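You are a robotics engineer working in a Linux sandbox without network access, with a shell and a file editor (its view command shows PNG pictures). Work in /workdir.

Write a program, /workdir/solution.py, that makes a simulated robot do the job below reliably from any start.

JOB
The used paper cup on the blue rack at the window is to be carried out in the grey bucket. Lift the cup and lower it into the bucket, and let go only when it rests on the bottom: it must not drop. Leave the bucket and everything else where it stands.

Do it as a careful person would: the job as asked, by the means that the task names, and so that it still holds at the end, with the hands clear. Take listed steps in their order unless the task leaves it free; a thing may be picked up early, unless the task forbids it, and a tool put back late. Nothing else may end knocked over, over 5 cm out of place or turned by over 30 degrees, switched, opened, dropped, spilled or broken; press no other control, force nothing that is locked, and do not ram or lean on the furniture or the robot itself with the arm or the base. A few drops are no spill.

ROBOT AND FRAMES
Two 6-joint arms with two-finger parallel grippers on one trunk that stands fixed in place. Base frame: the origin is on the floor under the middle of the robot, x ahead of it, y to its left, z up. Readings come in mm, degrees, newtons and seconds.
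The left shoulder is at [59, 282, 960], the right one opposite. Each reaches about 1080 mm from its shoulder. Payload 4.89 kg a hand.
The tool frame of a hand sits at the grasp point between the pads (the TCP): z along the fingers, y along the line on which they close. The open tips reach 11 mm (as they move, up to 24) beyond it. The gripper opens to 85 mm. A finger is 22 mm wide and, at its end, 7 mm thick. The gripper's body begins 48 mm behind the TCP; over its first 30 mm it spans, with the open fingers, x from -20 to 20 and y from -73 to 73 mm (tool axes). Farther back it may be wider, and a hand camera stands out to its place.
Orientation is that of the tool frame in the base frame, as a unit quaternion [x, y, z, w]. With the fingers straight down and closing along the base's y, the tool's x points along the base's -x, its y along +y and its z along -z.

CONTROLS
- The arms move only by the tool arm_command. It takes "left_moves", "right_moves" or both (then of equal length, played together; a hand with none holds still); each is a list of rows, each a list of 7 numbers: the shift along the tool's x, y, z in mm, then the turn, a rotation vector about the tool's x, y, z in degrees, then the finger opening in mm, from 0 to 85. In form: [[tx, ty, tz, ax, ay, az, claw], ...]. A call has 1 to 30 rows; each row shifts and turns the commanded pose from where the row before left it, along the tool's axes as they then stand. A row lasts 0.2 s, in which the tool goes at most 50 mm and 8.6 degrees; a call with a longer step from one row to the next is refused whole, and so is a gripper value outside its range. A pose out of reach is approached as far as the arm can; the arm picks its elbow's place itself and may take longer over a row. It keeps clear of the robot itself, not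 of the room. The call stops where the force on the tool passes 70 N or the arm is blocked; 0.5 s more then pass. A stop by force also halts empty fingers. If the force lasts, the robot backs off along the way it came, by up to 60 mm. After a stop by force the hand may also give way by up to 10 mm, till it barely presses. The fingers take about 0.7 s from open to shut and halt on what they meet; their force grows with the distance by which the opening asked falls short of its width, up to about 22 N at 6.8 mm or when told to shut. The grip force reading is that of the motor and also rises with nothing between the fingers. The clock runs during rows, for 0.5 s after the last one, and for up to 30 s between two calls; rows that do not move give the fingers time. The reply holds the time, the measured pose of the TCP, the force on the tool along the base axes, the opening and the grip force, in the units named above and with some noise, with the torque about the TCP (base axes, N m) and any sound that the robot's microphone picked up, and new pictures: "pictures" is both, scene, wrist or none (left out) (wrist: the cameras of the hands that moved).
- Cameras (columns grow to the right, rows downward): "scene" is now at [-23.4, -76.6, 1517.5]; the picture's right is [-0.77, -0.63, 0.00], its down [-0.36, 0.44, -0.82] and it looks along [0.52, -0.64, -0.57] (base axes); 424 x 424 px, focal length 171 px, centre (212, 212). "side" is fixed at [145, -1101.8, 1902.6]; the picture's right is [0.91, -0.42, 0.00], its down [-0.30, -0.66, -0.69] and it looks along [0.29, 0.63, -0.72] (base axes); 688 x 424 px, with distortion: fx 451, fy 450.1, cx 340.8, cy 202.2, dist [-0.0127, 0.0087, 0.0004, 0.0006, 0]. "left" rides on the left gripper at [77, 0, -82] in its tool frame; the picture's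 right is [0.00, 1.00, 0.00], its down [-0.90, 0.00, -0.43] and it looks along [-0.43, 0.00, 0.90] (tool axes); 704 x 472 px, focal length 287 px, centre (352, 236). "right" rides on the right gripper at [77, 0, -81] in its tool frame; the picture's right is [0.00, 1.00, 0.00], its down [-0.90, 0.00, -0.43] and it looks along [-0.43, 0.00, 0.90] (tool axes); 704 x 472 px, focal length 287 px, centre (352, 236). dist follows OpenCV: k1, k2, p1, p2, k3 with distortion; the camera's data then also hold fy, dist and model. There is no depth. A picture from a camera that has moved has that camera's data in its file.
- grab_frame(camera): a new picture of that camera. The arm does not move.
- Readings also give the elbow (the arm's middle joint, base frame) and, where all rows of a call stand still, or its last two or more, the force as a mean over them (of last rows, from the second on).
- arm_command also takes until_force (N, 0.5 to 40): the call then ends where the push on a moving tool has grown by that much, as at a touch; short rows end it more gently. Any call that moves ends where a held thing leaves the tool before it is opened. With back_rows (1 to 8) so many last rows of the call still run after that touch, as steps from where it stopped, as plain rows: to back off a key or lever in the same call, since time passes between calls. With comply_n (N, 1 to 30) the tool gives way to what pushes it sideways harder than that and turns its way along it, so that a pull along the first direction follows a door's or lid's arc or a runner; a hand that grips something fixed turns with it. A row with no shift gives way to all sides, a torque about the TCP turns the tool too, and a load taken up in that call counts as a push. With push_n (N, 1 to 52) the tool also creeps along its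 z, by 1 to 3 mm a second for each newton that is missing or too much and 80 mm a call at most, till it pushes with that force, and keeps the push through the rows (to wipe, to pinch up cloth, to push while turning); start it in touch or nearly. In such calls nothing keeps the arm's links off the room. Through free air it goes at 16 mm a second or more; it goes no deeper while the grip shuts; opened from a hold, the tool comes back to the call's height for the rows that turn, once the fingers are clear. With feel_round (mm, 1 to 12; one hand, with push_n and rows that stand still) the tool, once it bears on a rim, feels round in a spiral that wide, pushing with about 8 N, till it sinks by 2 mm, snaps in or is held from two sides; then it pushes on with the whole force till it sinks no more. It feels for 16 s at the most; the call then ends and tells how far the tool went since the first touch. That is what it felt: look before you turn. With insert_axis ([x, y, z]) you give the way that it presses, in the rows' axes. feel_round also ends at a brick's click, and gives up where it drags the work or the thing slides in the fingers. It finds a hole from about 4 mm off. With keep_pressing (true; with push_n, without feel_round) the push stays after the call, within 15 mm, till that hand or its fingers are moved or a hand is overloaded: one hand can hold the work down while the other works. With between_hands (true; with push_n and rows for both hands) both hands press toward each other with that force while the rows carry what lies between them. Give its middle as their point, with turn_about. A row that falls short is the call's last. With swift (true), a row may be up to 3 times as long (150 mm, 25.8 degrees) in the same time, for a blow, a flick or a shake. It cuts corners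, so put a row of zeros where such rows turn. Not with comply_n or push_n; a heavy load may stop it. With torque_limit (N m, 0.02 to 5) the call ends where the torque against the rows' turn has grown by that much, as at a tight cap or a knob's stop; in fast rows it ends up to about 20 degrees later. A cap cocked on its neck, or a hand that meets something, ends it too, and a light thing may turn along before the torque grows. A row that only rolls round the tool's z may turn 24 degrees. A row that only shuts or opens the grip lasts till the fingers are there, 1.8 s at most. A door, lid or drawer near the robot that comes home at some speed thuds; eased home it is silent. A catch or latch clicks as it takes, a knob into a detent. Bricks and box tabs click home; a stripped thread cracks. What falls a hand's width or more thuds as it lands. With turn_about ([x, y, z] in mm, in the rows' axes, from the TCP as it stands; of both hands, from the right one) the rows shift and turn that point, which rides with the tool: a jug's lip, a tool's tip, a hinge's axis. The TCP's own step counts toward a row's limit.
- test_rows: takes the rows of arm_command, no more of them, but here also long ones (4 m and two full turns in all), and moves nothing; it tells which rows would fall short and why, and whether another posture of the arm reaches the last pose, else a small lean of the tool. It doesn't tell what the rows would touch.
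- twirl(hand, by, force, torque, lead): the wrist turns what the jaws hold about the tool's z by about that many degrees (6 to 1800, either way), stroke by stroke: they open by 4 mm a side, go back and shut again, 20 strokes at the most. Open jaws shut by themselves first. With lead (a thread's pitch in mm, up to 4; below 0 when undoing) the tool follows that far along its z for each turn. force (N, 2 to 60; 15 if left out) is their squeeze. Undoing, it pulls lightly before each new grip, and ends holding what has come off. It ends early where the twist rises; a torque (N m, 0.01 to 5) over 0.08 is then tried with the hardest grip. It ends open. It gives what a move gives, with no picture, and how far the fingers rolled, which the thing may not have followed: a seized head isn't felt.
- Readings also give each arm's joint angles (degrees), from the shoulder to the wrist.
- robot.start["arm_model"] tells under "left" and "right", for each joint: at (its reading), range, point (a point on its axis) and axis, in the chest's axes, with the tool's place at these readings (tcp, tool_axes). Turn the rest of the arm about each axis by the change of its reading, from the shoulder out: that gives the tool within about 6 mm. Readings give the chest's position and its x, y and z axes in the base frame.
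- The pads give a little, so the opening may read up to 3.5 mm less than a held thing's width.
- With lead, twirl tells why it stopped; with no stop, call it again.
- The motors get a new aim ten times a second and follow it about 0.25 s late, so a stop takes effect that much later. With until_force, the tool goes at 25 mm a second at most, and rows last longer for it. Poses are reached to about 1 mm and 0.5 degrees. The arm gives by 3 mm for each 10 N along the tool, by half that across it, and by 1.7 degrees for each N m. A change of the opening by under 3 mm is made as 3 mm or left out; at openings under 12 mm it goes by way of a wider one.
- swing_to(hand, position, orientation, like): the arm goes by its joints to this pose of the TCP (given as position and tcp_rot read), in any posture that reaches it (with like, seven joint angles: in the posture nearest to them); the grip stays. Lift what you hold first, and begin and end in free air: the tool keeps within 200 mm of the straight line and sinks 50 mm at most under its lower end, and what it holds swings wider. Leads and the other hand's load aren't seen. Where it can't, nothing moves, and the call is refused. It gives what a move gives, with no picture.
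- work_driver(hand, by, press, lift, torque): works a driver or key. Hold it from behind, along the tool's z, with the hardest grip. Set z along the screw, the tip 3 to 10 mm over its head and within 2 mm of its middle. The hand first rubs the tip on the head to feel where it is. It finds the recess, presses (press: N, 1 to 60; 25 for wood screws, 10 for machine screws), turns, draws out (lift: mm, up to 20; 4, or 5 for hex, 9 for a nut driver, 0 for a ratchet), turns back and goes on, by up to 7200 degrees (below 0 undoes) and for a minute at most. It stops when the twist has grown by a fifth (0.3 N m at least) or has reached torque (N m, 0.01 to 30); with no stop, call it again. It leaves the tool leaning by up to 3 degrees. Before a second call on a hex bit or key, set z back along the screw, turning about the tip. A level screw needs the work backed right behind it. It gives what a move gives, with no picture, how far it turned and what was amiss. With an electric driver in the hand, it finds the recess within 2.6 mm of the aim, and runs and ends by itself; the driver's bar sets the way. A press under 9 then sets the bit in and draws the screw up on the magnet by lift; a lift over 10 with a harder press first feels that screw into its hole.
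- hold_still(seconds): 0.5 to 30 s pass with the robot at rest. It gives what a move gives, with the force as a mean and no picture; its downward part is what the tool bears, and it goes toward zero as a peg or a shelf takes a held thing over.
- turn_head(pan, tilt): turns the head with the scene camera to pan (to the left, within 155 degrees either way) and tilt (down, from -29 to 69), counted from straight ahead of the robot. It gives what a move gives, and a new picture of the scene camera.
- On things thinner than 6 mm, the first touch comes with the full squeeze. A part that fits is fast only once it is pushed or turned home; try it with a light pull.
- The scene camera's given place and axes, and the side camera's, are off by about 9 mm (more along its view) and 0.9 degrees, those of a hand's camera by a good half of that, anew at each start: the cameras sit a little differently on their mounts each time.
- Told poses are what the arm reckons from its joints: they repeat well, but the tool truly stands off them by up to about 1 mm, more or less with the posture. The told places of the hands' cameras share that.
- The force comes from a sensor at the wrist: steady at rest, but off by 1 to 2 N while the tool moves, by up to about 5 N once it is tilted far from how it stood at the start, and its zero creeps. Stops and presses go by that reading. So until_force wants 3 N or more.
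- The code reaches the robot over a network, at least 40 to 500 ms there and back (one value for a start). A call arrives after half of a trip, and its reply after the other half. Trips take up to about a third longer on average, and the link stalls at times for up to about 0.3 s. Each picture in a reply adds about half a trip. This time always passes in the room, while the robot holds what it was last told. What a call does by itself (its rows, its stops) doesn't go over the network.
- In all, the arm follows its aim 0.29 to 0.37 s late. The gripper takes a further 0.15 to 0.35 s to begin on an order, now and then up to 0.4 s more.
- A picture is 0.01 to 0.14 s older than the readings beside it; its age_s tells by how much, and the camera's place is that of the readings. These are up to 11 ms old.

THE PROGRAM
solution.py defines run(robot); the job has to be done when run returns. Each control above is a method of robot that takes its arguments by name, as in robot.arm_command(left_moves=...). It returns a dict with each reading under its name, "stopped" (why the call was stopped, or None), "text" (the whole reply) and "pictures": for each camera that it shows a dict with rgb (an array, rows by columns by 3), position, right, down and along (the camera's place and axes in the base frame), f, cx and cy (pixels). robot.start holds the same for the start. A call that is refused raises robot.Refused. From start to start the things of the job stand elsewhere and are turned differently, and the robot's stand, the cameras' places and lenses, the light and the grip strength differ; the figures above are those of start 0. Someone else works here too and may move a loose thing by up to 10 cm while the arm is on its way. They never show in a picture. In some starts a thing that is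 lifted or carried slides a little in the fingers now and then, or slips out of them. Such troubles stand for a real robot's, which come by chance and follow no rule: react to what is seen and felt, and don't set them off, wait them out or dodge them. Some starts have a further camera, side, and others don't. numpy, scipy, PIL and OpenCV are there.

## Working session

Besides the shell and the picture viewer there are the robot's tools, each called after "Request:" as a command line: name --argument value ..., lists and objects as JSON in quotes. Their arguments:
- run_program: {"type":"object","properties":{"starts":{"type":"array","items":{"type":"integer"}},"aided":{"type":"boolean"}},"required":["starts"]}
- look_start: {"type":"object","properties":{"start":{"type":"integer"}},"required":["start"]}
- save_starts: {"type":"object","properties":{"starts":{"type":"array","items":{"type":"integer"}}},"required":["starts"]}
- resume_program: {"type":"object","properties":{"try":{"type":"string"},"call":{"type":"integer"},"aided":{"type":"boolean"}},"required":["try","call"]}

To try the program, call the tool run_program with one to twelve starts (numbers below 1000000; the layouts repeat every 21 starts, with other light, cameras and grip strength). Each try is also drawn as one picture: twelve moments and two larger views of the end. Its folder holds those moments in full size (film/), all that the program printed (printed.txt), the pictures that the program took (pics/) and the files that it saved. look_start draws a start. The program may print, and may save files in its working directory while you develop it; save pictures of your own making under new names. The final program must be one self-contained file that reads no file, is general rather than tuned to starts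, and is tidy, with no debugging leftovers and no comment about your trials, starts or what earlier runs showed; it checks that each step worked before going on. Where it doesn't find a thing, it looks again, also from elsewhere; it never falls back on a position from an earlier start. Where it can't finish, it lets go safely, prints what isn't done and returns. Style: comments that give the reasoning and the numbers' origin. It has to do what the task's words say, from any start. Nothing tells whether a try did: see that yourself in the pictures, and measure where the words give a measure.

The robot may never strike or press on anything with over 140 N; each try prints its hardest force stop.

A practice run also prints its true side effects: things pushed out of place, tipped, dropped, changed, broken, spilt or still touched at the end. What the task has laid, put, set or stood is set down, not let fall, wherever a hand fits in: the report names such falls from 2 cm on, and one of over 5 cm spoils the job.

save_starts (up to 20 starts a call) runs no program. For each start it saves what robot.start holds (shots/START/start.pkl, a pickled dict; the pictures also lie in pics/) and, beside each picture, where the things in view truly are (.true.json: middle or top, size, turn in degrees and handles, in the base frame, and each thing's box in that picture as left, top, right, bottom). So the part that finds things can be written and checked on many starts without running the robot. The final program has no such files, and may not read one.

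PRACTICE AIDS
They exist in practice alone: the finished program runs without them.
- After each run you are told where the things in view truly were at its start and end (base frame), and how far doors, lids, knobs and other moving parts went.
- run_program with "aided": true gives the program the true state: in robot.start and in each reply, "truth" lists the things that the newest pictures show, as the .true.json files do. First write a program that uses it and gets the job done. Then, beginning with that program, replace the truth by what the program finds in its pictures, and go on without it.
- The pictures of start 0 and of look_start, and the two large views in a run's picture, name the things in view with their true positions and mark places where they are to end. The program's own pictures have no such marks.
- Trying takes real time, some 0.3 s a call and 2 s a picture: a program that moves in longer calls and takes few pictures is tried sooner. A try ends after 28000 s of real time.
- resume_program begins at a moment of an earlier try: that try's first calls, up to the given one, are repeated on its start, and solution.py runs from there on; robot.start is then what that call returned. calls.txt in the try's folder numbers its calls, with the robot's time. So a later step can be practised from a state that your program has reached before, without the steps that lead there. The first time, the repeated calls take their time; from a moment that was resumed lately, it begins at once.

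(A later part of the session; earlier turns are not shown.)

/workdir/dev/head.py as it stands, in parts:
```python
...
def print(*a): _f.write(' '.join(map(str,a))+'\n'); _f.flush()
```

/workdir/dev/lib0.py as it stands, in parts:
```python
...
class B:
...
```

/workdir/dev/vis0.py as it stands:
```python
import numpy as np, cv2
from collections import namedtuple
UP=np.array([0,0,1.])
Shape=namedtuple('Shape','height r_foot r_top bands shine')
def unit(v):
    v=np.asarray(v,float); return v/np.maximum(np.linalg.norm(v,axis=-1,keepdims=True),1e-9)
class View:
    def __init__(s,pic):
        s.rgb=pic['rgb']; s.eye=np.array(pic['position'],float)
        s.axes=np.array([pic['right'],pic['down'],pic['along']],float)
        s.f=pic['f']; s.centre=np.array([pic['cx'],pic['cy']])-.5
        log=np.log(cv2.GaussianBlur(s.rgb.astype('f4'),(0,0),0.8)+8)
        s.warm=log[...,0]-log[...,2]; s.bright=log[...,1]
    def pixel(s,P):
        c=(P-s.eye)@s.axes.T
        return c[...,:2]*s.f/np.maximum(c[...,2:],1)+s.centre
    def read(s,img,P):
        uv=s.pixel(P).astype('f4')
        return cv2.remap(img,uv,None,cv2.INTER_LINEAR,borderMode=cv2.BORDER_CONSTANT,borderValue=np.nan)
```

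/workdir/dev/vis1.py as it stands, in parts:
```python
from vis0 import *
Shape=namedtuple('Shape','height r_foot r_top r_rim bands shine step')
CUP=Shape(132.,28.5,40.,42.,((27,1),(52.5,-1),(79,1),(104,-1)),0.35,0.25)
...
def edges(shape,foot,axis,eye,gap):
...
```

View /tmp/a.jpg

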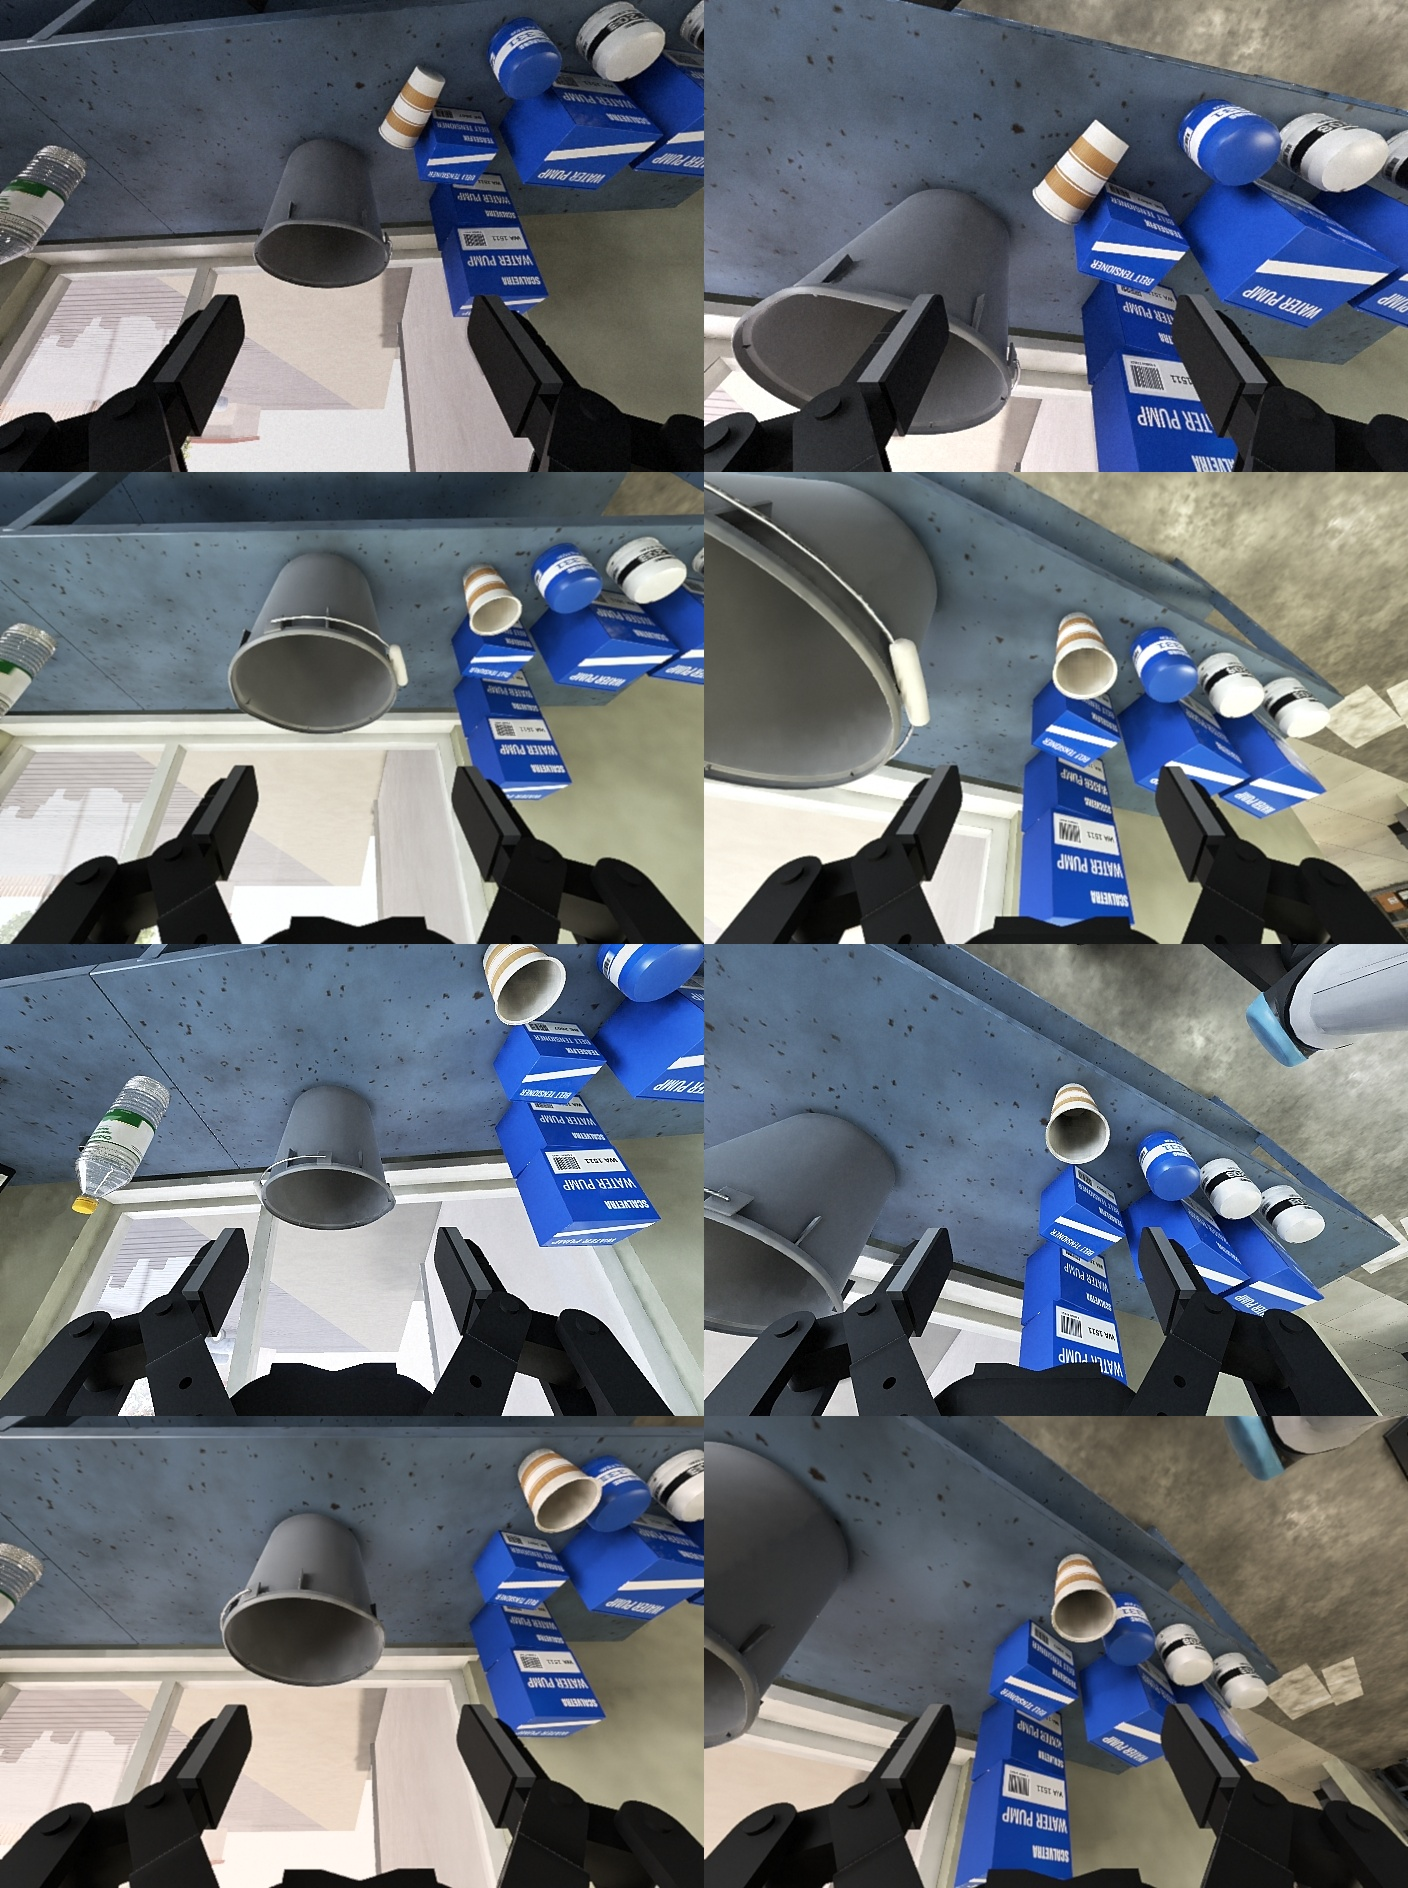

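```bash
cd /workdir && python3 - <<'E'
import sys;sys.path.insert(0,'dev')
from vis1 import *
import pickle
ims=[]
for n in (21,23,24,31,34,40):
    L=pickle.load(open(f'runs/009_start{n}/log.pkl','rb'))
    v=View(L[0][2])
    w=cv2.applyColorMap(np.clip((v.warm+0.7)/1.2*255,0,255).astype('u1'),cv2.COLORMAP_TURBO)
    b=cv2.applyColorMap(np.clip((v.bright-2.8)/2.8*255,0,255).astype('u1'),cv2.COLORMAP_TURBO)
    lg=np.log(cv2.GaussianBlur(v.rgb.astype('f4'),(0,0),0.8)+8)
    g=lg[...,1]-(lg[...,0]+lg[...,2])/2
    g=cv2.applyColorMap(np.clip((g+0.2)/.4*255,0,255).astype('u1'),cv2.COLORMAP_TURBO)
    ims.append(np.hstack([w,b,g])[:330])
cv2.imwrite('/tmp/a.jpg',np.vstack(ims))
print(L[0][4])
L=pickle.load(open('runs/006_start7/log.pkl','rb'))
for e in L: print(e[0],e[1],e[3]['right_position'],e[3]['right_gripper_width'],[(t['name'],t['centre']) for t in e[4] if t['name'] in('paper cup','bucket')])
E
```

```text
[{'name': 'paper cup', 'centre': [508.0, 280.0, 1036.0], 'size': [85.0, 83.0, 132.0], 'yaw': 31.0, 'tilt': 0, 'foot_top_z': [970.0, 1102.0]}, {'name': 'bucket', 'centre': [695.0, -129.0, 1102.0], 'size': [280.0, 276.0, 265.0], 'yaw': 26.0, 'tilt': 0, 'foot_top_z': [970.0, 1235.0]}]
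hover right [543.4, 45.0, 1293.0] 44.4 [('paper cup', [576.0, 65.0, 1036.0]), ('bucket', [720.0, -225.0, 1102.0])]
hover right [544.0, 44.7, 1165.1] 44.4 [('paper cup', [576.0, 65.0, 1036.0]), ('bucket', [720.0, -225.0, 1102.0])]
 right [543.3, 44.0, 1093.2] 44.4 [('paper cup', [576.0, 65.0, 1036.0]), ('bucket', [720.0, -225.0, 1102.0])]
 right [543.3, 44.1, 1093.3] 5.6 [('paper cup', [575.0, 63.0, 1036.0]), ('bucket', [720.0, -225.0, 1102.0])]
 right [543.7, 45.0, 1134.2] 5.6 [('paper cup', [575.0, 63.0, 1076.0]), ('bucket', [720.0, -225.0, 1102.0])]
 right [536.3, 40.6, 1383.2] 5.6 [('paper cup', [575.0, 63.0, 1331.0]), ('bucket', [720.0, -225.0, 1102.0])]
 right [677.2, -243.4, 1387.0] 5.6 [('paper cup', [719.0, -242.0, 1332.0]), ('bucket', [720.0, -225.0, 1102.0])]
 right [682.3, -242.3, 1137.6] 5.6 [('paper cup', [720.0, -242.0, 1080.0]), ('bucket', [720.0, -225.0, 1102.0])]
 right [682.7, -241.8, 1097.5] 5.6 [('paper cup', [720.0, -241.0, 1040.0]), ('bucket', [720.0, -225.0, 1102.0])]
 right [682.7, -241.8, 1097.5] 30.0 [('paper cup', [719.0, -241.0, 1040.0]), ('bucket', [720.0, -225.0, 1102.0])]
 right [679.4, -244.2, 1385.2] 30.0 [('paper cup', [719.0, -241.0, 1040.0]), ('bucket', [720.0, -225.0, 1102.0])]
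```

View /tmp/a.jpg

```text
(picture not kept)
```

```bash
cd /workdir && mkdir -p src && cat > src/a_base.py <<'E'
"""Lower the paper cup into the bucket and let go of it when it rests on the bottom.

The right hand does the work and its camera does the looking:
  1. Three pictures side by side give the rack's height and the things on it.
     Cup and bucket are found by matching their known shapes to the pictures.
  2. The cup is taken by one end, so that the hand stays above it in the bucket:
     by a pinch on the rim, or, where the rim can't be reached, round its foot.
     A ball model of hand, wrist and forearm picks the way with the most room.
  3. The cup goes down into the bucket until the wrist feels the bottom.
Every step is checked. After a setback the hand clears off and looks afresh.

Lengths are in mm, angles in degrees, forces in N. A pose is a 4 x 4 matrix in the
base frame; most functions take whole arrays of poses.
"""
from collections import namedtuple

import cv2
import numpy as np
from scipy.spatial import ConvexHull, cKDTree
from scipy.spatial.transform import Rotation

X, Y, Z = np.eye(3)

# Cup and bucket are cones, with their frame in the middle of the foot and z toward
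# the mouth. Their measures: height, and radius at the foot, under the rim and of the rim.
Cone = namedtuple("Cone", "height r_foot r_top r_rim")
CUP = Cone(132.0, 28.5, 40.0, 42.0)
BUCKET = Cone(265.0, 103.0, 130.0, 136.0)
# The cup is white with two tan bands: height of each edge, and +1 where tan lies above it.
BAND_EDGES = np.array([(27.0, 1), (52.5, -1), (79.0, 1), (104.0, -1)])
BUCKET_FLOOR = 4.0  # thickness of the bucket's bottom


class Setback(Exception):
    """A step did not work out."""


# ---------------------------------------------------------------- geometry

def length(v):
    return np.linalg.norm(v, axis=-1)


def unit(v):
    return v / np.maximum(length(v), 1e-9)[..., None]


def dot(a, b):
    return (a * b).sum(-1)


def vector(x, y, z):
    return np.stack(np.broadcast_arrays(x, y, z), -1).astype(float)


def combinations(*choices):
    """Every combination of the choices, as one array for each of them."""
    return [values.ravel() for values in np.meshgrid(*choices, indexing="ij")]


def shift(v):
    pose = np.tile(np.eye(4), np.shape(v)[:-1] + (1, 1))
    pose[..., :3, 3] = v
    return pose


def turn(axis, degrees):
    rotvec = axis * np.radians(degrees)[..., None]
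    pose = shift(np.zeros(rotvec.shape))
    matrices = Rotation.from_rotvec(rotvec.reshape(-1, 3)).as_matrix()
    pose[..., :3, :3] = matrices.reshape(rotvec.shape + (3,))
    return pose


def frame(origin, z, x):
    pose = shift(origin)
    pose[..., :3, :3] = np.stack([x, np.cross(z, x), z], -1)
    return pose


def place(pose):
    return pose[..., :3, 3]


def axis(pose):
    return pose[..., :3, 2]


def carry(pose, points):
    """Points given in the frame of a pose, in the base frame."""
    return points @ np.swapaxes(pose[..., :3, :3], -1, -2) + place(pose)[..., None, :]


def angle(a, b):
    return np.degrees(np.arccos(np.clip(dot(a, b), -1, 1)))


def heading(v):
    return np.degrees(np.arctan2(v[..., 1], v[..., 0]))


def level(degrees):
    """The horizontal unit vector with this heading."""
    return vector(np.cos(np.radians(degrees)), np.sin(np.radians(degrees)), 0)


def middle(cup):
    return place(cup) + axis(cup) * CUP.height / 2


def lowest(cup):
    """Height of the cup's lowest point."""
    rise = axis(cup)[..., 2]
    slant = np.sqrt(np.maximum(1 - rise ** 2, 0))
    return place(cup)[..., 2] + np.minimum(-CUP.r_foot * slant,
                                           CUP.height * rise - CUP.r_rim * slant)


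# The cup rests on its foot, on its side (the wide rim lifts its axis) or on its rim.
# These are the angles of its axis from the vertical.
UPRIGHT = 0.0
LYING = 90 - np.degrees(np.arctan((CUP.r_rim - CUP.r_foot) / CUP.height))
INVERTED = 180.0


def resting(x, y, yaw, tilt, ground):
    """Pose of a cup that touches the ground with its middle over x, y."""
    cup = turn(Z, yaw) @ turn(Y, tilt) @ shift(-Z * CUP.height / 2)
    return shift(vector(x, y, ground - lowest(cup))) @ cup


def cup_balls():
    """The cup as balls (x, y, z, radius): three along its axis, and rings for its two edges."""
    ring = level(np.arange(0, 360, 45))
    return np.vstack([[(0, 0, 30, 31), (0, 0, 62, 34), (0, 0, 95, 37)],
                      np.c_[ring * (CUP.r_foot - 6) + Z * 6, np.full(8, 7)],
                      np.c_[ring * (CUP.r_rim - 6) + Z * (CUP.height - 6), np.full(8, 7)]])


def hand_balls(opening):
    """The hand as balls (x, y, z, radius) in the tool frame, after the gripper's measures."""
    tip = 24 - 13 * (opening / 85) ** 2  # the tips swing from 24 (shut) back to 11 (open)
    pad = opening / 2
    finger = np.array([(-5, pad + 4, tip - 6, 6), (5, pad + 4, tip - 6, 6),
                       (-5, pad + 4, tip - 17, 7), (5, pad + 4, tip - 17, 7),
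                       (0, pad + 8, tip - 31, 12), (0, pad + 15, tip - 48, 16),
                       (0, pad / 2 + 31, tip / 2 - 57, 18), (0, 46, -66, 20)])
    body = [(0, 0, -75, 27), (-34, 0, -100, 22)] + [(0, 0, z, 40) for z in range(-115, -280, -32)]
    camera = [(50, 0, -105, 18), (81, 0, -98, 23)]
    return np.vstack([finger, finger * (1, -1, 1, 1), body, camera])


def with_cup(balls, cup_in_hand):
    held = cup_balls()
    return np.vstack([balls, np.c_[carry(cup_in_hand, held[:, :3]), held[:, 3]]])


E
cat > src/c_vision.py <<'E'
# ---------------------------------------------------------------- seeing

class View:
    """A picture of the hand's camera, as two maps that don't depend on the exposure.

    warm is log(red / blue): white and grey are near 0, the tan bands 0.65 above that,
    the blue rack 0.3 below. bright is log(green). What the hand hides is NaN in both.
    """

    def __init__(self, picture, hiding):
        self.rgb = picture["rgb"]
        self.eye = np.array(picture["position"], float)
        self.axes = np.array([picture["right"], picture["down"], picture["along"]], float)
        self.f = picture["f"]
        self.centre = np.array([picture["cx"], picture["cy"]]) - 0.5
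        # The blur and the added 8 keep the grain of dark parts out of the logarithm.
        log = np.log(cv2.GaussianBlur(self.rgb.astype(np.float32), (0, 0), 0.8) + 8)
        self.warm, self.bright = log[..., 0] - log[..., 2], log[..., 1].copy()
        hidden = np.zeros(self.warm.shape, np.uint8)
        depths = (hiding[:, :3] - self.eye) @ self.axes[2]
        for (u, v), radius, depth in zip(self.pixel(hiding[:, :3]), hiding[:, 3], depths):
            if depth > 2 * radius:
                cv2.circle(hidden, (int(u), int(v)), int(self.f * (radius + 2) / depth), 1, -1)
        self.warm[hidden > 0] = self.bright[hidden > 0] = np.nan

    def pixel(self, points):
        seen = (points - self.eye) @ self.axes.T
        return seen[..., :2] * self.f / np.maximum(seen[..., 2:], 1) + self.centre

    def read(self, image, points):
        """The image's values at an array of rows by columns of points; NaN outside it."""
        return cv2.remap(image, self.pixel(points).astype(np.float32), None, cv2.INTER_LINEAR,
                         borderMode=cv2.BORDER_CONSTANT, borderValue=np.nan)


class Sight:
    """How a cone looks from an eye, for an array of poses of the cone."""

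    def __init__(self, cone, poses, eye):
        self.cone, self.eye = cone, eye
        self.foot, self.axis = place(poses)[:, None], axis(poses)[:, None]
        self.slope = (cone.r_top - cone.r_foot) / cone.height
        self.eye_height = dot(eye - self.foot, self.axis)
        aside = eye - self.foot - self.eye_height[..., None] * self.axis
        self.front = unit(aside + 1e-6)
        # The outer wall is seen as far as this angle round from the front.
        self.limb = np.arccos(np.clip((cone.r_foot + self.slope * self.eye_height)
                                      / np.maximum(length(aside), 1e-6), -1, 1))

    def outward(self, around):
        return (np.cos(around)[..., None] * self.front
                + np.sin(around)[..., None] * np.cross(self.axis, self.front))

    def arc(self, near, count, part=1.0):
        """Outward directions along the near or far part of a circle, and the angle each stands for."""
        half = np.where(near, self.limb, np.pi - self.limb) * part
        around = np.where(near, 0, np.pi) + half * ((np.arange(count) + 0.5) * 2 / count - 1)
        return self.outward(around), np.broadcast_to(2 * half / count, around.shape)

    def outline(self, gap):
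        """Points just inside and just outside the outline, and the length each pair stands for."""
        height, r_foot, _, r_rim = self.cone
        points, runs = [], []
        for near, count, h, r in ((self.eye_height < height, 28, height, r_rim),
                                  (self.eye_height > 0, 12, 0, r_foot)):
            out, span = self.arc(near, count)
            points.append(self.foot + h * self.axis + r * out)
            runs.append(np.cross(self.axis, out) * (r * span)[..., None])
        h = ((np.arange(8) + 0.5) * height / 8)[:, None]
        has_sides = ((self.limb > 0) & (self.limb < np.pi))[..., None]
        for out in (self.outward(self.limb), self.outward(-self.limb)):
            points.append(self.foot + h * self.axis + (r_foot + self.slope * h) * out)
            runs.append(np.repeat((self.axis + self.slope * out) * height / 8 * has_sides, 8, 1))
        points = np.concatenate(points, 1)
        across = np.cross(np.concatenate(runs, 1), unit(points - self.eye))
        outside = np.sign(dot(across, points - self.foot - self.axis * height / 2))
        step = gap * unit(across) * outside[..., None]
        return points - step, points + step, length(across)

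    def bands(self, gap):
        """Like outline, for the tan and the white side of the cup's band edges."""
        out, span = (np.repeat(a, len(BAND_EDGES), 1) for a in self.arc(True, 8, 0.85))
        h, tan_side = np.tile(BAND_EDGES, (8, 1)).T
        r = self.cone.r_foot + self.slope * h
        points = self.foot + h[:, None] * self.axis + r[:, None] * out
        facing = np.clip(dot(unit(self.eye - points), out - self.slope * self.axis), 0, 1)
        # A slanting view shortens the step, but it has to stay within the 25 mm band.
        along = np.minimum(gap / np.maximum(facing, 0.1), 10) * tan_side
        step = along[..., None] * (self.axis + self.slope * out)
        return points + step, points - step, span * r * np.minimum(2.5 * facing, 1)


def agreement(contrasts, weights):
    """Share of the model's edges that show their contrast, from -1 to 1.

    Hidden edges don't count, but less than 60 % of the model can't give full marks.
    """
    contrasts, weights = np.concatenate(contrasts, 1), np.concatenate(weights, 1)
    seen = (weights * ~np.isnan(contrasts)).sum(1)
    return np.nansum(np.tanh(contrasts) * weights, 1) / np.maximum(seen, 0.6 * weights.sum(1))


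def cup_match(view, cups, gap):
    """The cup is warmer and brighter than what is round it, and its bands are warmer still."""
    sight = Sight(CUP, cups, view.eye)
    pale = view.warm + 0.35 * view.bright
    inside, outside, outline_weight = sight.outline(gap)
    tan, white, band_weight = sight.bands(gap)
    # 0.25 is about a third of the full contrasts, so that shade doesn't matter.
    return agreement([(view.read(pale, inside) - view.read(pale, outside)) / 0.25,
                      (view.read(view.warm, tan) - view.read(view.warm, white)) / 0.25],
                     [outline_weight, band_weight])


def bucket_match(view, buckets, gap):
    """The bucket is warmer than the rack and darker than the window behind it,
    has a light lip round a dark mouth, and is all of one colour."""
    inside, outside, outline_weight = Sight(BUCKET, buckets, view.eye).outline(gap)
    colour = view.read(view.warm, inside)
    warmer = colour - view.read(view.warm, outside)
    darker = view.read(view.bright, outside) - view.read(view.bright, inside)
    ring = level(np.arange(0, 360, 10))
    lip = carry(buckets, ring * (BUCKET.r_rim - 4) + Z * BUCKET.height)
    mouth = carry(buckets, ring * (BUCKET.r_rim - 8 - 2 * gap) + Z * BUCKET.height)
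    lighter = view.read(view.bright, lip) - view.read(view.bright, mouth)
    lip_weight = np.full(lighter.shape, 2 * np.pi * BUCKET.r_rim / len(ring))
    # Grey spans a warmth of about 0.25 from light to shade; blue cartons lie far below it.
    grey = np.clip(2 - np.abs(colour) / 0.4, 0, 1)
    greyness = np.nansum(grey, 1) / np.maximum(np.isfinite(grey).sum(1), 1)
    return greyness ** 2 * agreement([np.maximum(warmer / 0.12, darker / 0.4), lighter / 0.2],
                                     [outline_weight, lip_weight])


def fit(match, views, model, guess, spread, gaps):
    """Pose and match of the best model(*parameters) near a guess.

    It samples round the guess and keeps the best eighth, again and again. A wide gap
    across the edges draws the model in from afar, a narrow one then sets it exactly.
    """
    def rate(parameters, gap):
        poses = model(*parameters.T)
        return np.mean([match(view, poses, gap) for view in views], 0)

    random = np.random.default_rng(0)
    guess, spread = np.array(guess, float), np.array(spread, float)
    count = 40 * len(guess)
    for gap in np.repeat(gaps, 3):
        samples = guess + spread * random.standard_normal((count, len(guess)))
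        best = samples[np.argsort(-rate(samples, gap))[:count // 8]]
        guess, spread = best.mean(0), 0.35 * spread + 0.75 * best.std(0)
    return model(*guess), rate(guess[None], gaps[-1])[0]


def peaks(spots, values, count):
    """The best spots that lie more than a cup's radius apart."""
    values, found = values.copy(), []
    for _ in range(count):
        found.append(spots[np.argmax(values)])
        values[length(spots[:, :2] - found[-1][:2]) < CUP.r_rim] = -np.inf
    return found


def spots_near(centre, radius, step):
    offsets = np.stack(combinations(*[np.arange(-radius, radius + 1, step)] * 2), 1)
    return centre[:2] + offsets[length(offsets) <= radius]


def find_cup(views, ground, centre, radius, tilts=(UPRIGHT, LYING, INVERTED)):
    """Pose of the cup at rest within a radius of a centre, or None."""
    view = views[0]
    # Only places with narrow warm stripes in sight are worth the full model.
    warm = np.nan_to_num(view.warm)
    size = int(view.f * 60 / length(view.eye - centre)) | 1  # 60 mm is over two bands wide
    stripes = cv2.morphologyEx(np.maximum(warm, 0), cv2.MORPH_TOPHAT, np.ones((size, size)))
    stripes = cv2.GaussianBlur(stripes, (0, 0), size / 3)
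    spots = spots_near(centre, radius, 9)
    results = []
    for tilt in tilts:
        def model(x, y, yaw=0.0):
            return resting(x, y, yaw, tilt, ground)

        promise = np.nan_to_num(view.read(stripes, middle(model(*spots.T))[:, None])[:, 0])
        tries = spots[np.argsort(-promise)[:400]]
        if tilt == LYING:
            index, yaw = combinations(np.arange(len(tries)), np.arange(0, 360, 20))
            tries = np.c_[tries[index], yaw]
        for guess in peaks(tries, cup_match(view, model(*tries.T), 7), 2):
            results.append(fit(cup_match, views, model, guess, (6, 6, 8)[:len(guess)], (7, 4, 2.5)))
    cup, match = max(results, key=lambda result: result[1])
    return cup, match, results


def find_bucket(views, rack, centre, radius):
    """Pose of the bucket within a radius of a centre, or None."""
    def model(x, y):
        return shift(vector(x, y, rack))

    spots = spots_near(centre, radius, 12)
    results = [fit(bucket_match, views, model, guess, (8, 8), (9, 6, 4))
               for guess in peaks(spots, bucket_match(views[0], model(*spots.T), 9), 4)]
    bucket, match = max(results, key=lambda result: result[1])
    return bucket, match, results


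E
cat > dev/ld.py <<'E'
import glob,pickle,time,json,sys
exec(''.join(open(f).read() for f in sorted(glob.glob('/workdir/src/[a-y]*.py'))))
def tool(l): 
    T=shift(np.array(l['right_position'],float));T[:3,:3]=Rotation.from_quat(l['right_tcp_rot']).as_matrix();return T
def mkview(pic,l,cup=None):
    T=tool(l);b=hand_balls(l['right_gripper_width'])
    if cup is not None: b=with_cup(b,np.linalg.inv(T)@cup)
    return View(pic,np.c_[carry(T,b[:,:3]),b[:,3]])
def tr(truth,n):
    r=[t for t in truth if t['name']==n];return np.array(r[0]['centre']) if r else np.full(3,np.nan)
def draw(im,cone,T,v,col):
    s=Sight(cone,T[None],v.eye)
    for a,b,w in [s.outline(.01)]+([s.bands(.01)] if cone is CUP else []):
        for u in v.pixel(a[0][w[0]>.3]): cv2.circle(im,(int(round(u[0])),int(round(u[1]))),2,col,-1)
def pic(v):
    im=v.rgb[...,::-1].copy();im[np.isnan(v.warm)]=im[np.isnan(v.warm)]//2+np.array([60,0,60],'u1');return im
np.set_printoptions(precision=1,suppress=True,linewidth=200)
E
cat > /tmp/t1.py <<'E'
exec(open('/workdir/dev/ld.py').read())
for f in sorted(glob.glob('runs/009*/log.pkl')):
    L=pickle.load(open(f,'rb'))
    c=tr(L[0][4],'paper cup');k=tr(L[0][4],'bucket')
    for i in (0,3):
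        vs=[mkview(e[2],e[3]) for e in L[i:i+2]]
        c=tr(L[i][4],'paper cup')
        cen=level(L[0][3]['head pan, tilt'][0])*650+Z*1000 if 'head pan, tilt' in L[0][3] else np.array([600,-150,1000.])
        t=time.time();C,m,res=find_cup(vs,970,cen if i==0 else c+[20,20,0],600 if i==0 else 150);t1=time.time()-t
        oth=max([r[1] for r in res if length(middle(r[0])-c)>40 or angle(axis(r[0]),axis(C))>30]+[0])
        s=f'{f[9:16]} {i} cup {middle(C)-c} tilt {angle(axis(C),Z):.0f} {m:.2f} other {oth:.2f} {t1:.1f}s'
        t=time.time();K,m,res=find_bucket(vs,970,cen,600);t1=time.time()-t
        oth=max([r[1] for r in res if length((place(r[0])-k)[:2])>60]+[0])
        print(s,f'| bucket {(place(K)-k)[:2]} {m:.2f} other {oth:.2f} {t1:.1f}s')
E
python3 /tmp/t1.py
```

```text
start21 0 cup [-1.9  5.8  0.1] tilt 84 0.87 other 0.54 0.5s | bucket [1.4 6.1] 0.63 other 0.22 0.3s
start21 3 cup [-2.2  4.7  0.1] tilt 84 0.87 other 0.46 0.4s | bucket [-7.2 -2.9] 0.42 other 0.00 0.3s
start23 0 cup [ 8.2 -0.3  0. ] tilt 0 0.86 other 0.44 0.5s | bucket [ 9.3 -2.4] 0.57 other 0.00 0.4s
start23 3 cup [3.6 2.4 0. ] tilt 0 0.91 other 0.44 0.5s | bucket [-2.2 10.4] 0.59 other 0.00 0.3s
start24 0 cup [-1.1 -6.5  0. ] tilt 0 0.87 other 0.40 0.5s | bucket [  6.5 -14.6] 0.48 other 0.18 0.4s
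start24 3 cup [-0.5 -4.8  0. ] tilt 0 0.87 other 0.37 0.5s | bucket [-5.9 -1.2] 0.42 other 0.30 0.4s
start26 0 cup [-2.4  0.5  0. ] tilt 0 0.87 other 0.40 0.5s | bucket [ 5.8 -8.5] 0.51 other 0.25 0.4s
start26 3 cup [ 0.4 -0.5  0. ] tilt 0 0.88 other 0.39 0.5s | bucket [-2.7 -6.3] 0.42 other 0.29 0.4s
start31 0 cup [  1.1 -12.7   0. ] tilt 0 0.93 other 0.28 0.5s | bucket [-20.9  -2.4] 0.67 other 0.24 0.4s
start31 3 cup [ 0.6 -6.2  0. ] tilt 0 0.91 other 0.33 0.5s | bucket [-24.9   8.2] 0.41 other 0.21 0.4s
start32 0 cup [-4.1  3.6  0. ] tilt 0 0.88 other 0.38 0.5s | bucket [-5.1  8.7] 0.70 other 0.23 0.4s
start32 3 cup [-3.8  2.5  0. ] tilt 0 0.93 other 0.35 0.5s | bucket [-7.3 12.7] 0.52 other 0.29 0.4s
start34 0 cup [-7.4  3.6  0. ] tilt 0 0.83 other 0.35 0.5s | bucket [-4.2 -8.8] 0.55 other 0.00 0.4s
start34 3 cup [-5.6  1.7  0. ] tilt 0 0.82 other 0.35 0.5s | bucket [-6.2  2. ] 0.43 other 0.29 0.4s
start38 0 cup [-11.6   1.8   0. ] tilt 0 0.90 other 0.38 0.5s | bucket [-19.9   5.1] 0.51 other 0.22 0.3s
start38 3 cup [-5.5 -2.4  0. ] tilt 0 0.91 other 0.38 0.4s | bucket [-4. -5.] 0.49 other 0.00 0.4s
start40 0 cup [ 3.9 -2.6  0. ] tilt 0 0.93 other 0.42 0.5s | bucket [ 8.7 -7.9] 0.61 other 0.30 0.4s
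start40 3 cup [ 1.1 -0.4  0. ] tilt 0 0.92 other 0.39 0.5s | bucket [-1.5  4.8] 0.29 other 0.25 0.4s
start41 0 cup [0.2 1.1 0. ] tilt 0 0.92 other 0.39 0.7s | bucket [ 4.5 -8.1] 0.59 other 0.00 0.4s
start41 3 cup [-0.3  0.7  0. ] tilt 0 0.93 other 0.37 0.5s | bucket [ 8.4 -1.7] 0.53 other 0.21 0.4s
```

```bash
cd /workdir && cat > /tmp/t2.py <<'E'
exec(open('/workdir/dev/ld.py').read())
ims=[]
for n in (23,24,31,38):
    L=pickle.load(open(f'runs/009_start{n}/log.pkl','rb'))
    k=tr(L[0][4],'bucket');v=mkview(L[0][2],L[0][3])
    K,m,res=find_bucket([v],970,k,100)
    im=pic(v);draw(im,BUCKET,K,v,(0,0,255));draw(im,BUCKET,shift(k*[1,1,0]+Z*970),v,(0,255,0))
    u=v.pixel(k).astype(int);ims.append(cv2.resize(cv2.getRectSubPix(im,(300,250),(float(u[0]),float(u[1]))),(900,750),interpolation=cv2.INTER_CUBIC))
cv2.imwrite('/tmp/a.jpg',np.vstack([np.hstack(ims[:2]),np.hstack(ims[2:])]))
ims=[]
for f in sorted(glob.glob('runs/00[56]*/log.pkl')):
    L=pickle.load(open(f,'rb'))
    es=[e for e in L if e[1]=='right' and e[3]['right_position'][2]>1350 and 3<e[3]['right_gripper_width']<10]
    if len(es)<2: continue
    e=es[1];k=tr(e[4],'bucket');c=tr(e[4],'paper cup');T=tool(e[3])
    s=np.sign((np.linalg.inv(T)@np.r_[c,1])[1])
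    cup=T@shift(np.array([0,s*29.6,62.5]))@turn(X,s*7+180)@shift(-Z*66)
    v=mkview(e[2],e[3],cup)
    K,m,res=find_bucket([v],970,k+[30,30,0],150)
    oth=max([r[1] for r in res if length((place(r[0])-k)[:2])>60]+[0])
    print(f[5:16],(place(K)-k)[:2],f'{m:.2f} {oth:.2f}',middle(cup)-c,angle(axis(cup),Z).round())
    im=pic(v);draw(im,BUCKET,K,v,(0,0,255));draw(im,CUP,cup,v,(0,255,0));ims.append(im)
cv2.imwrite('/tmp/b.jpg',np.vstack([np.hstack(ims[i:i+3]) for i in (0,3,6,9)]))
E
python3 /tmp/t2.py
```

```text
005_start1/ [-4.8 -8.8] 0.59 0.37 [ 0.2 -0.3 -0.2] 2.0
005_start2/ [-6.5 -7.9] 0.50 0.37 [0.9 0.2 0.9] 3.0
005_start3/ [ 12.9 -11.8] 0.60 0.35 [-0.1 -0.1 -0.8] 23.0
005_start4/ [  9.9 -26.5] 0.56 0.43 [ 0.4 -0.6  0.2] 4.0
005_start6/ [-10.    0.2] 0.57 0.44 [-0.9 -0.1  1.8] 19.0
006_start10 [-8.4  3.7] 0.60 0.00 [-0.3 -0.3 -0.6] 14.0
006_start11 [-4.9 -3.7] 0.67 0.41 [-0.6  0.1  0.5] 18.0
006_start12 [ -2.9 -15.1] 0.64 0.40 [ 0.  -0.2 -0.1] 16.0
006_start13 [-12.  -27.8] 0.51 0.32 [-1.  -0.5  0.6] 3.0
006_start14 [  2.6 -25.6] 0.57 0.38 [ 0.3 -0.3  0.6] 3.0
006_start15 [-25.9 -14.1] 0.61 0.36 [-0.7 -0.5 -0.3] 0.0
006_start16 [-12.6  -3.6] 0.65 0.00 [-0.5  0.1 -0.5] 10.0
006_start17 [-7.3 -1.8] 0.69 0.34 [ 0.2 -0.3  0.4] 8.0
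006_start18 [  1.6 -13.8] 0.70 0.00 [-0.1 -0.3  0.3] 12.0
006_start7/ [-16.4  -5.1] 0.67 0.41 [0.2 1.6 0.1] 5.0
006_start8/ [ 1.3 -2.4] 0.69 0.38 [1.  0.1 0.3] 6.0
006_start9/ [ 13.2 -15.6] 0.56 0.31 [-0.2  0.5 -0.4] 9.0
```

View /tmp/a.jpg

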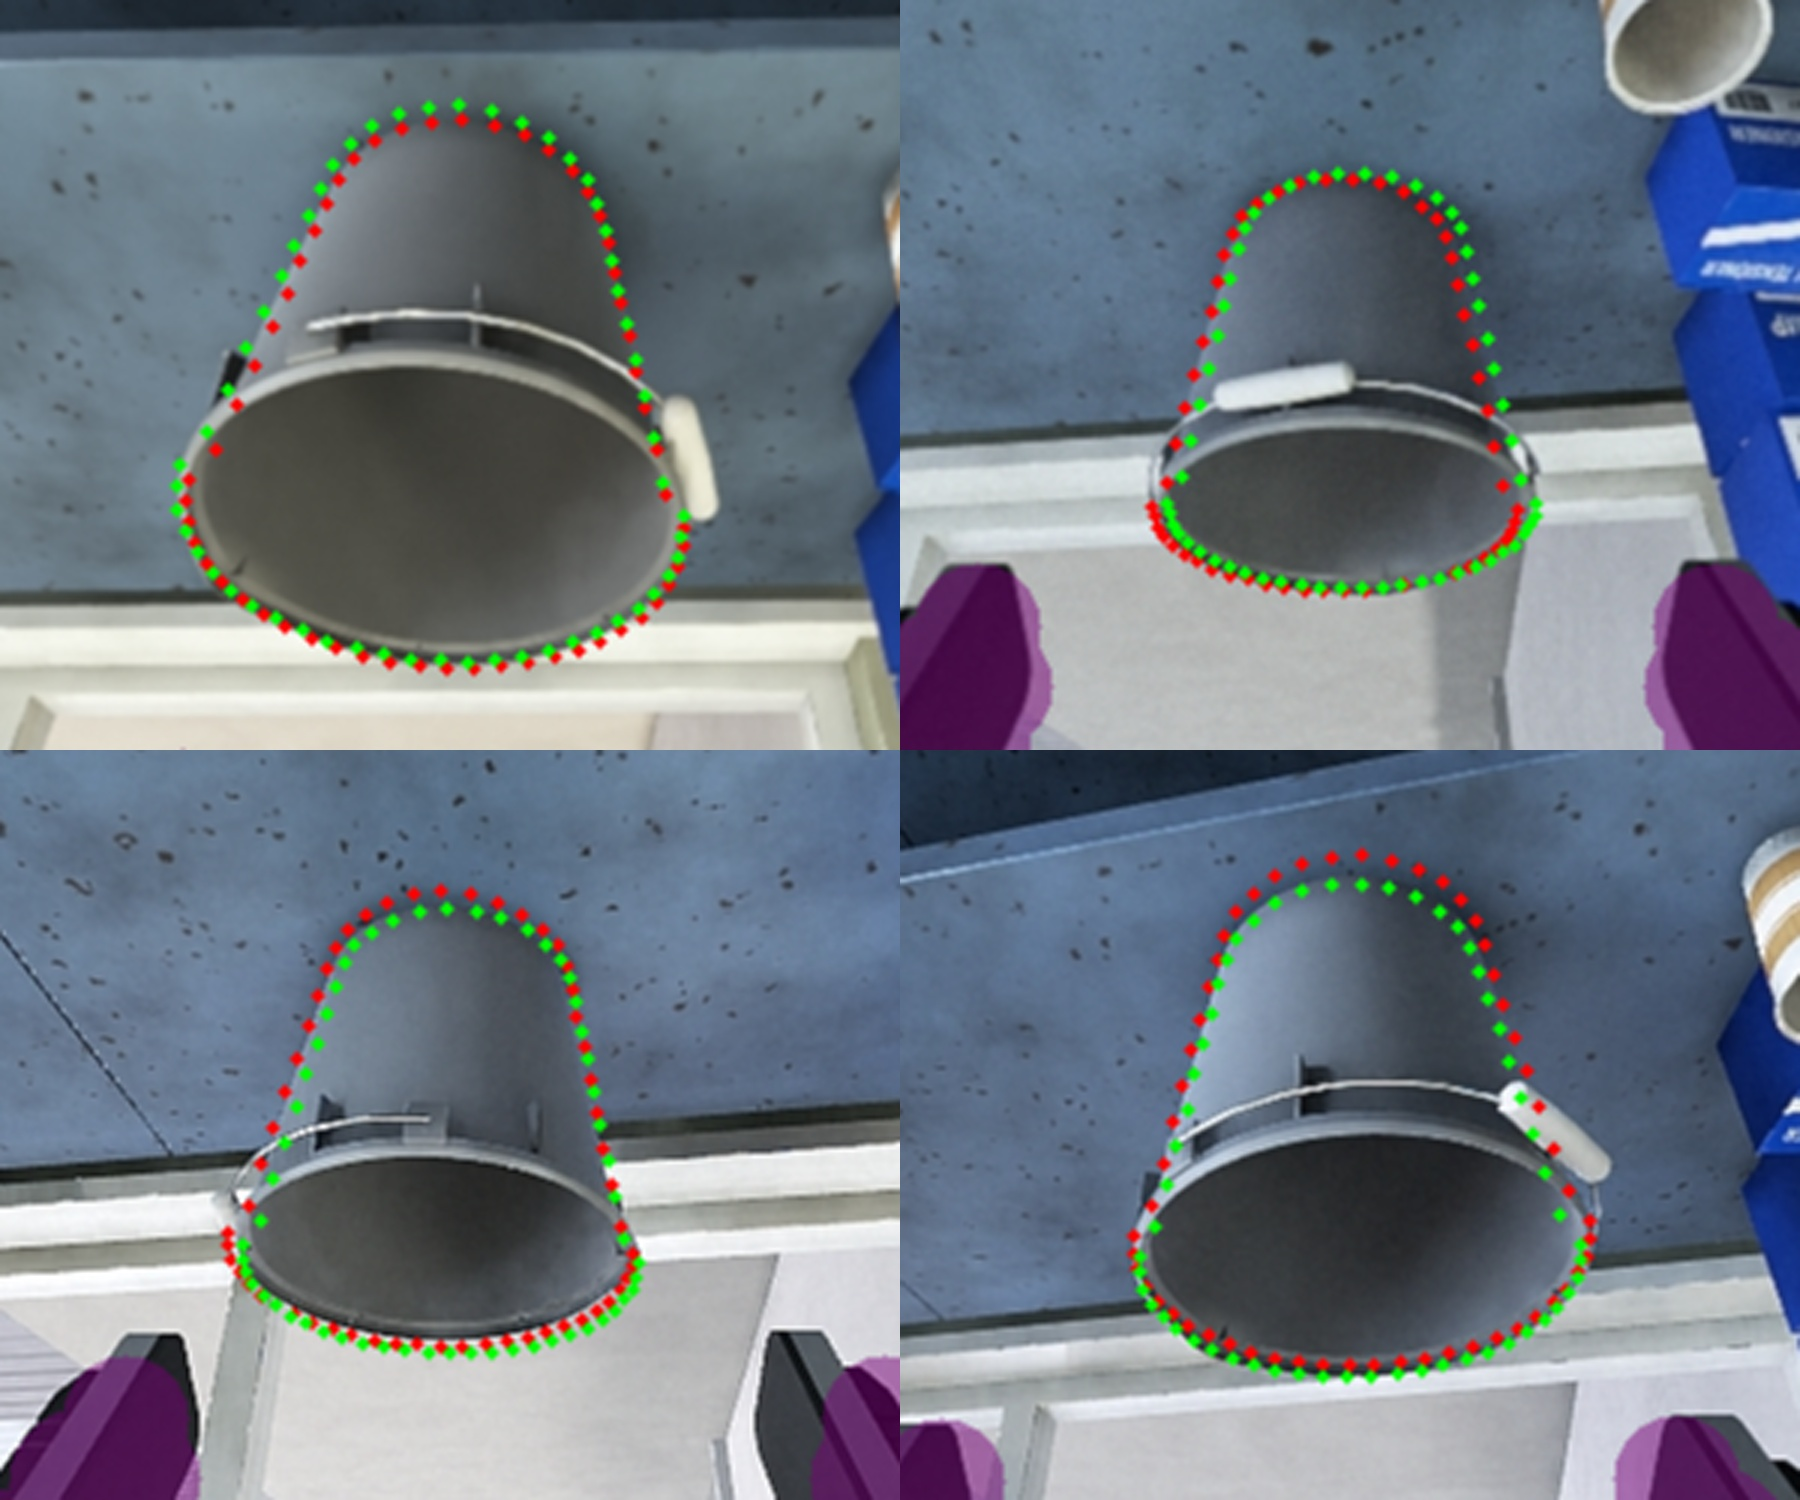

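View /tmp/b.jpg

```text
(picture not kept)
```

```bash
cd /workdir && cat > /tmp/t3.py <<'E'
exec(open('/workdir/dev/ld.py').read())
g=np.arange(-180,181.);xx,yy=np.meshgrid(g,-g)
A=[];B=[];pa=[];pb=[]
for f in sorted(glob.glob('runs/00[56]*/log.pkl')):
    L=pickle.load(open(f,'rb'))
    e=L[-1]
    if 'start5/' in f: continue
    t=[x for x in e[4] if x['name']=='bucket'][0];k=np.array(t['centre']);v=mkview(e[2],e[3])
    for z,o,p in((974,A,pa),(1235,B,pb)):
        K=shift(np.r_[k[:2],z])@turn(Z,t['yaw'])
        P=carry(K,vector(xx,yy,0).reshape(-1,3)).reshape(361,361,3)
        o.append(v.read(v.bright,P))
    print(f,t['yaw'],t['size'])
def sh(a): return np.clip((np.nan_to_num(a)-2.8)/2.8*255,0,255).astype('u1')
ims=[sh(a) for a in A[:5]]+[sh(np.nanmean(A,0))];ims2=[sh(a) for a in B[:5]]+[sh(np.nanmean(B,0))]
M=cv2.cvtColor(np.vstack([np.hstack(ims),np.hstack(ims2)]),cv2.COLOR_GRAY2BGR)
big=cv2.cvtColor(cv2.resize(np.hstack([ims[-1],ims2[-1]]),None,fx=3,fy=3),cv2.COLOR_GRAY2BGR)
for r in(90,100): cv2.circle(big,(541,541),r*3,(0,0,255),1)
for r in(120,130,140): cv2.circle(big,(541+1083,541),r*3,(0,0,255),1)
cv2.imwrite('/tmp/a.jpg',np.vstack([M,big]))
E
python3 /tmp/t3.py 2>/dev/null
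```

```text
runs/005_start1/log.pkl -171.0 [280.0, 276.0, 265.0]
runs/005_start2/log.pkl -163.0 [280.0, 276.0, 265.0]
runs/005_start3/log.pkl -81.0 [280.0, 276.0, 265.0]
runs/005_start4/log.pkl 142.0 [280.0, 276.0, 265.0]
runs/005_start6/log.pkl 84.0 [280.0, 276.0, 265.0]
runs/006_start10/log.pkl -9.0 [280.0, 276.0, 265.0]
runs/006_start11/log.pkl 166.0 [280.0, 276.0, 265.0]
runs/006_start12/log.pkl -39.0 [280.0, 276.0, 265.0]
runs/006_start13/log.pkl -67.0 [280.0, 276.0, 265.0]
runs/006_start14/log.pkl 128.0 [280.0, 276.0, 265.0]
runs/006_start15/log.pkl 174.0 [280.0, 276.0, 265.0]
runs/006_start16/log.pkl -116.0 [280.0, 276.0, 265.0]
runs/006_start17/log.pkl -145.0 [280.0, 276.0, 265.0]
runs/006_start18/log.pkl -39.0 [280.0, 276.0, 265.0]
runs/006_start7/log.pkl -32.0 [280.0, 276.0, 265.0]
runs/006_start8/log.pkl -9.0 [280.0, 276.0, 265.0]
runs/006_start9/log.pkl -106.0 [280.0, 276.0, 265.0]
```

View /tmp/a.jpg

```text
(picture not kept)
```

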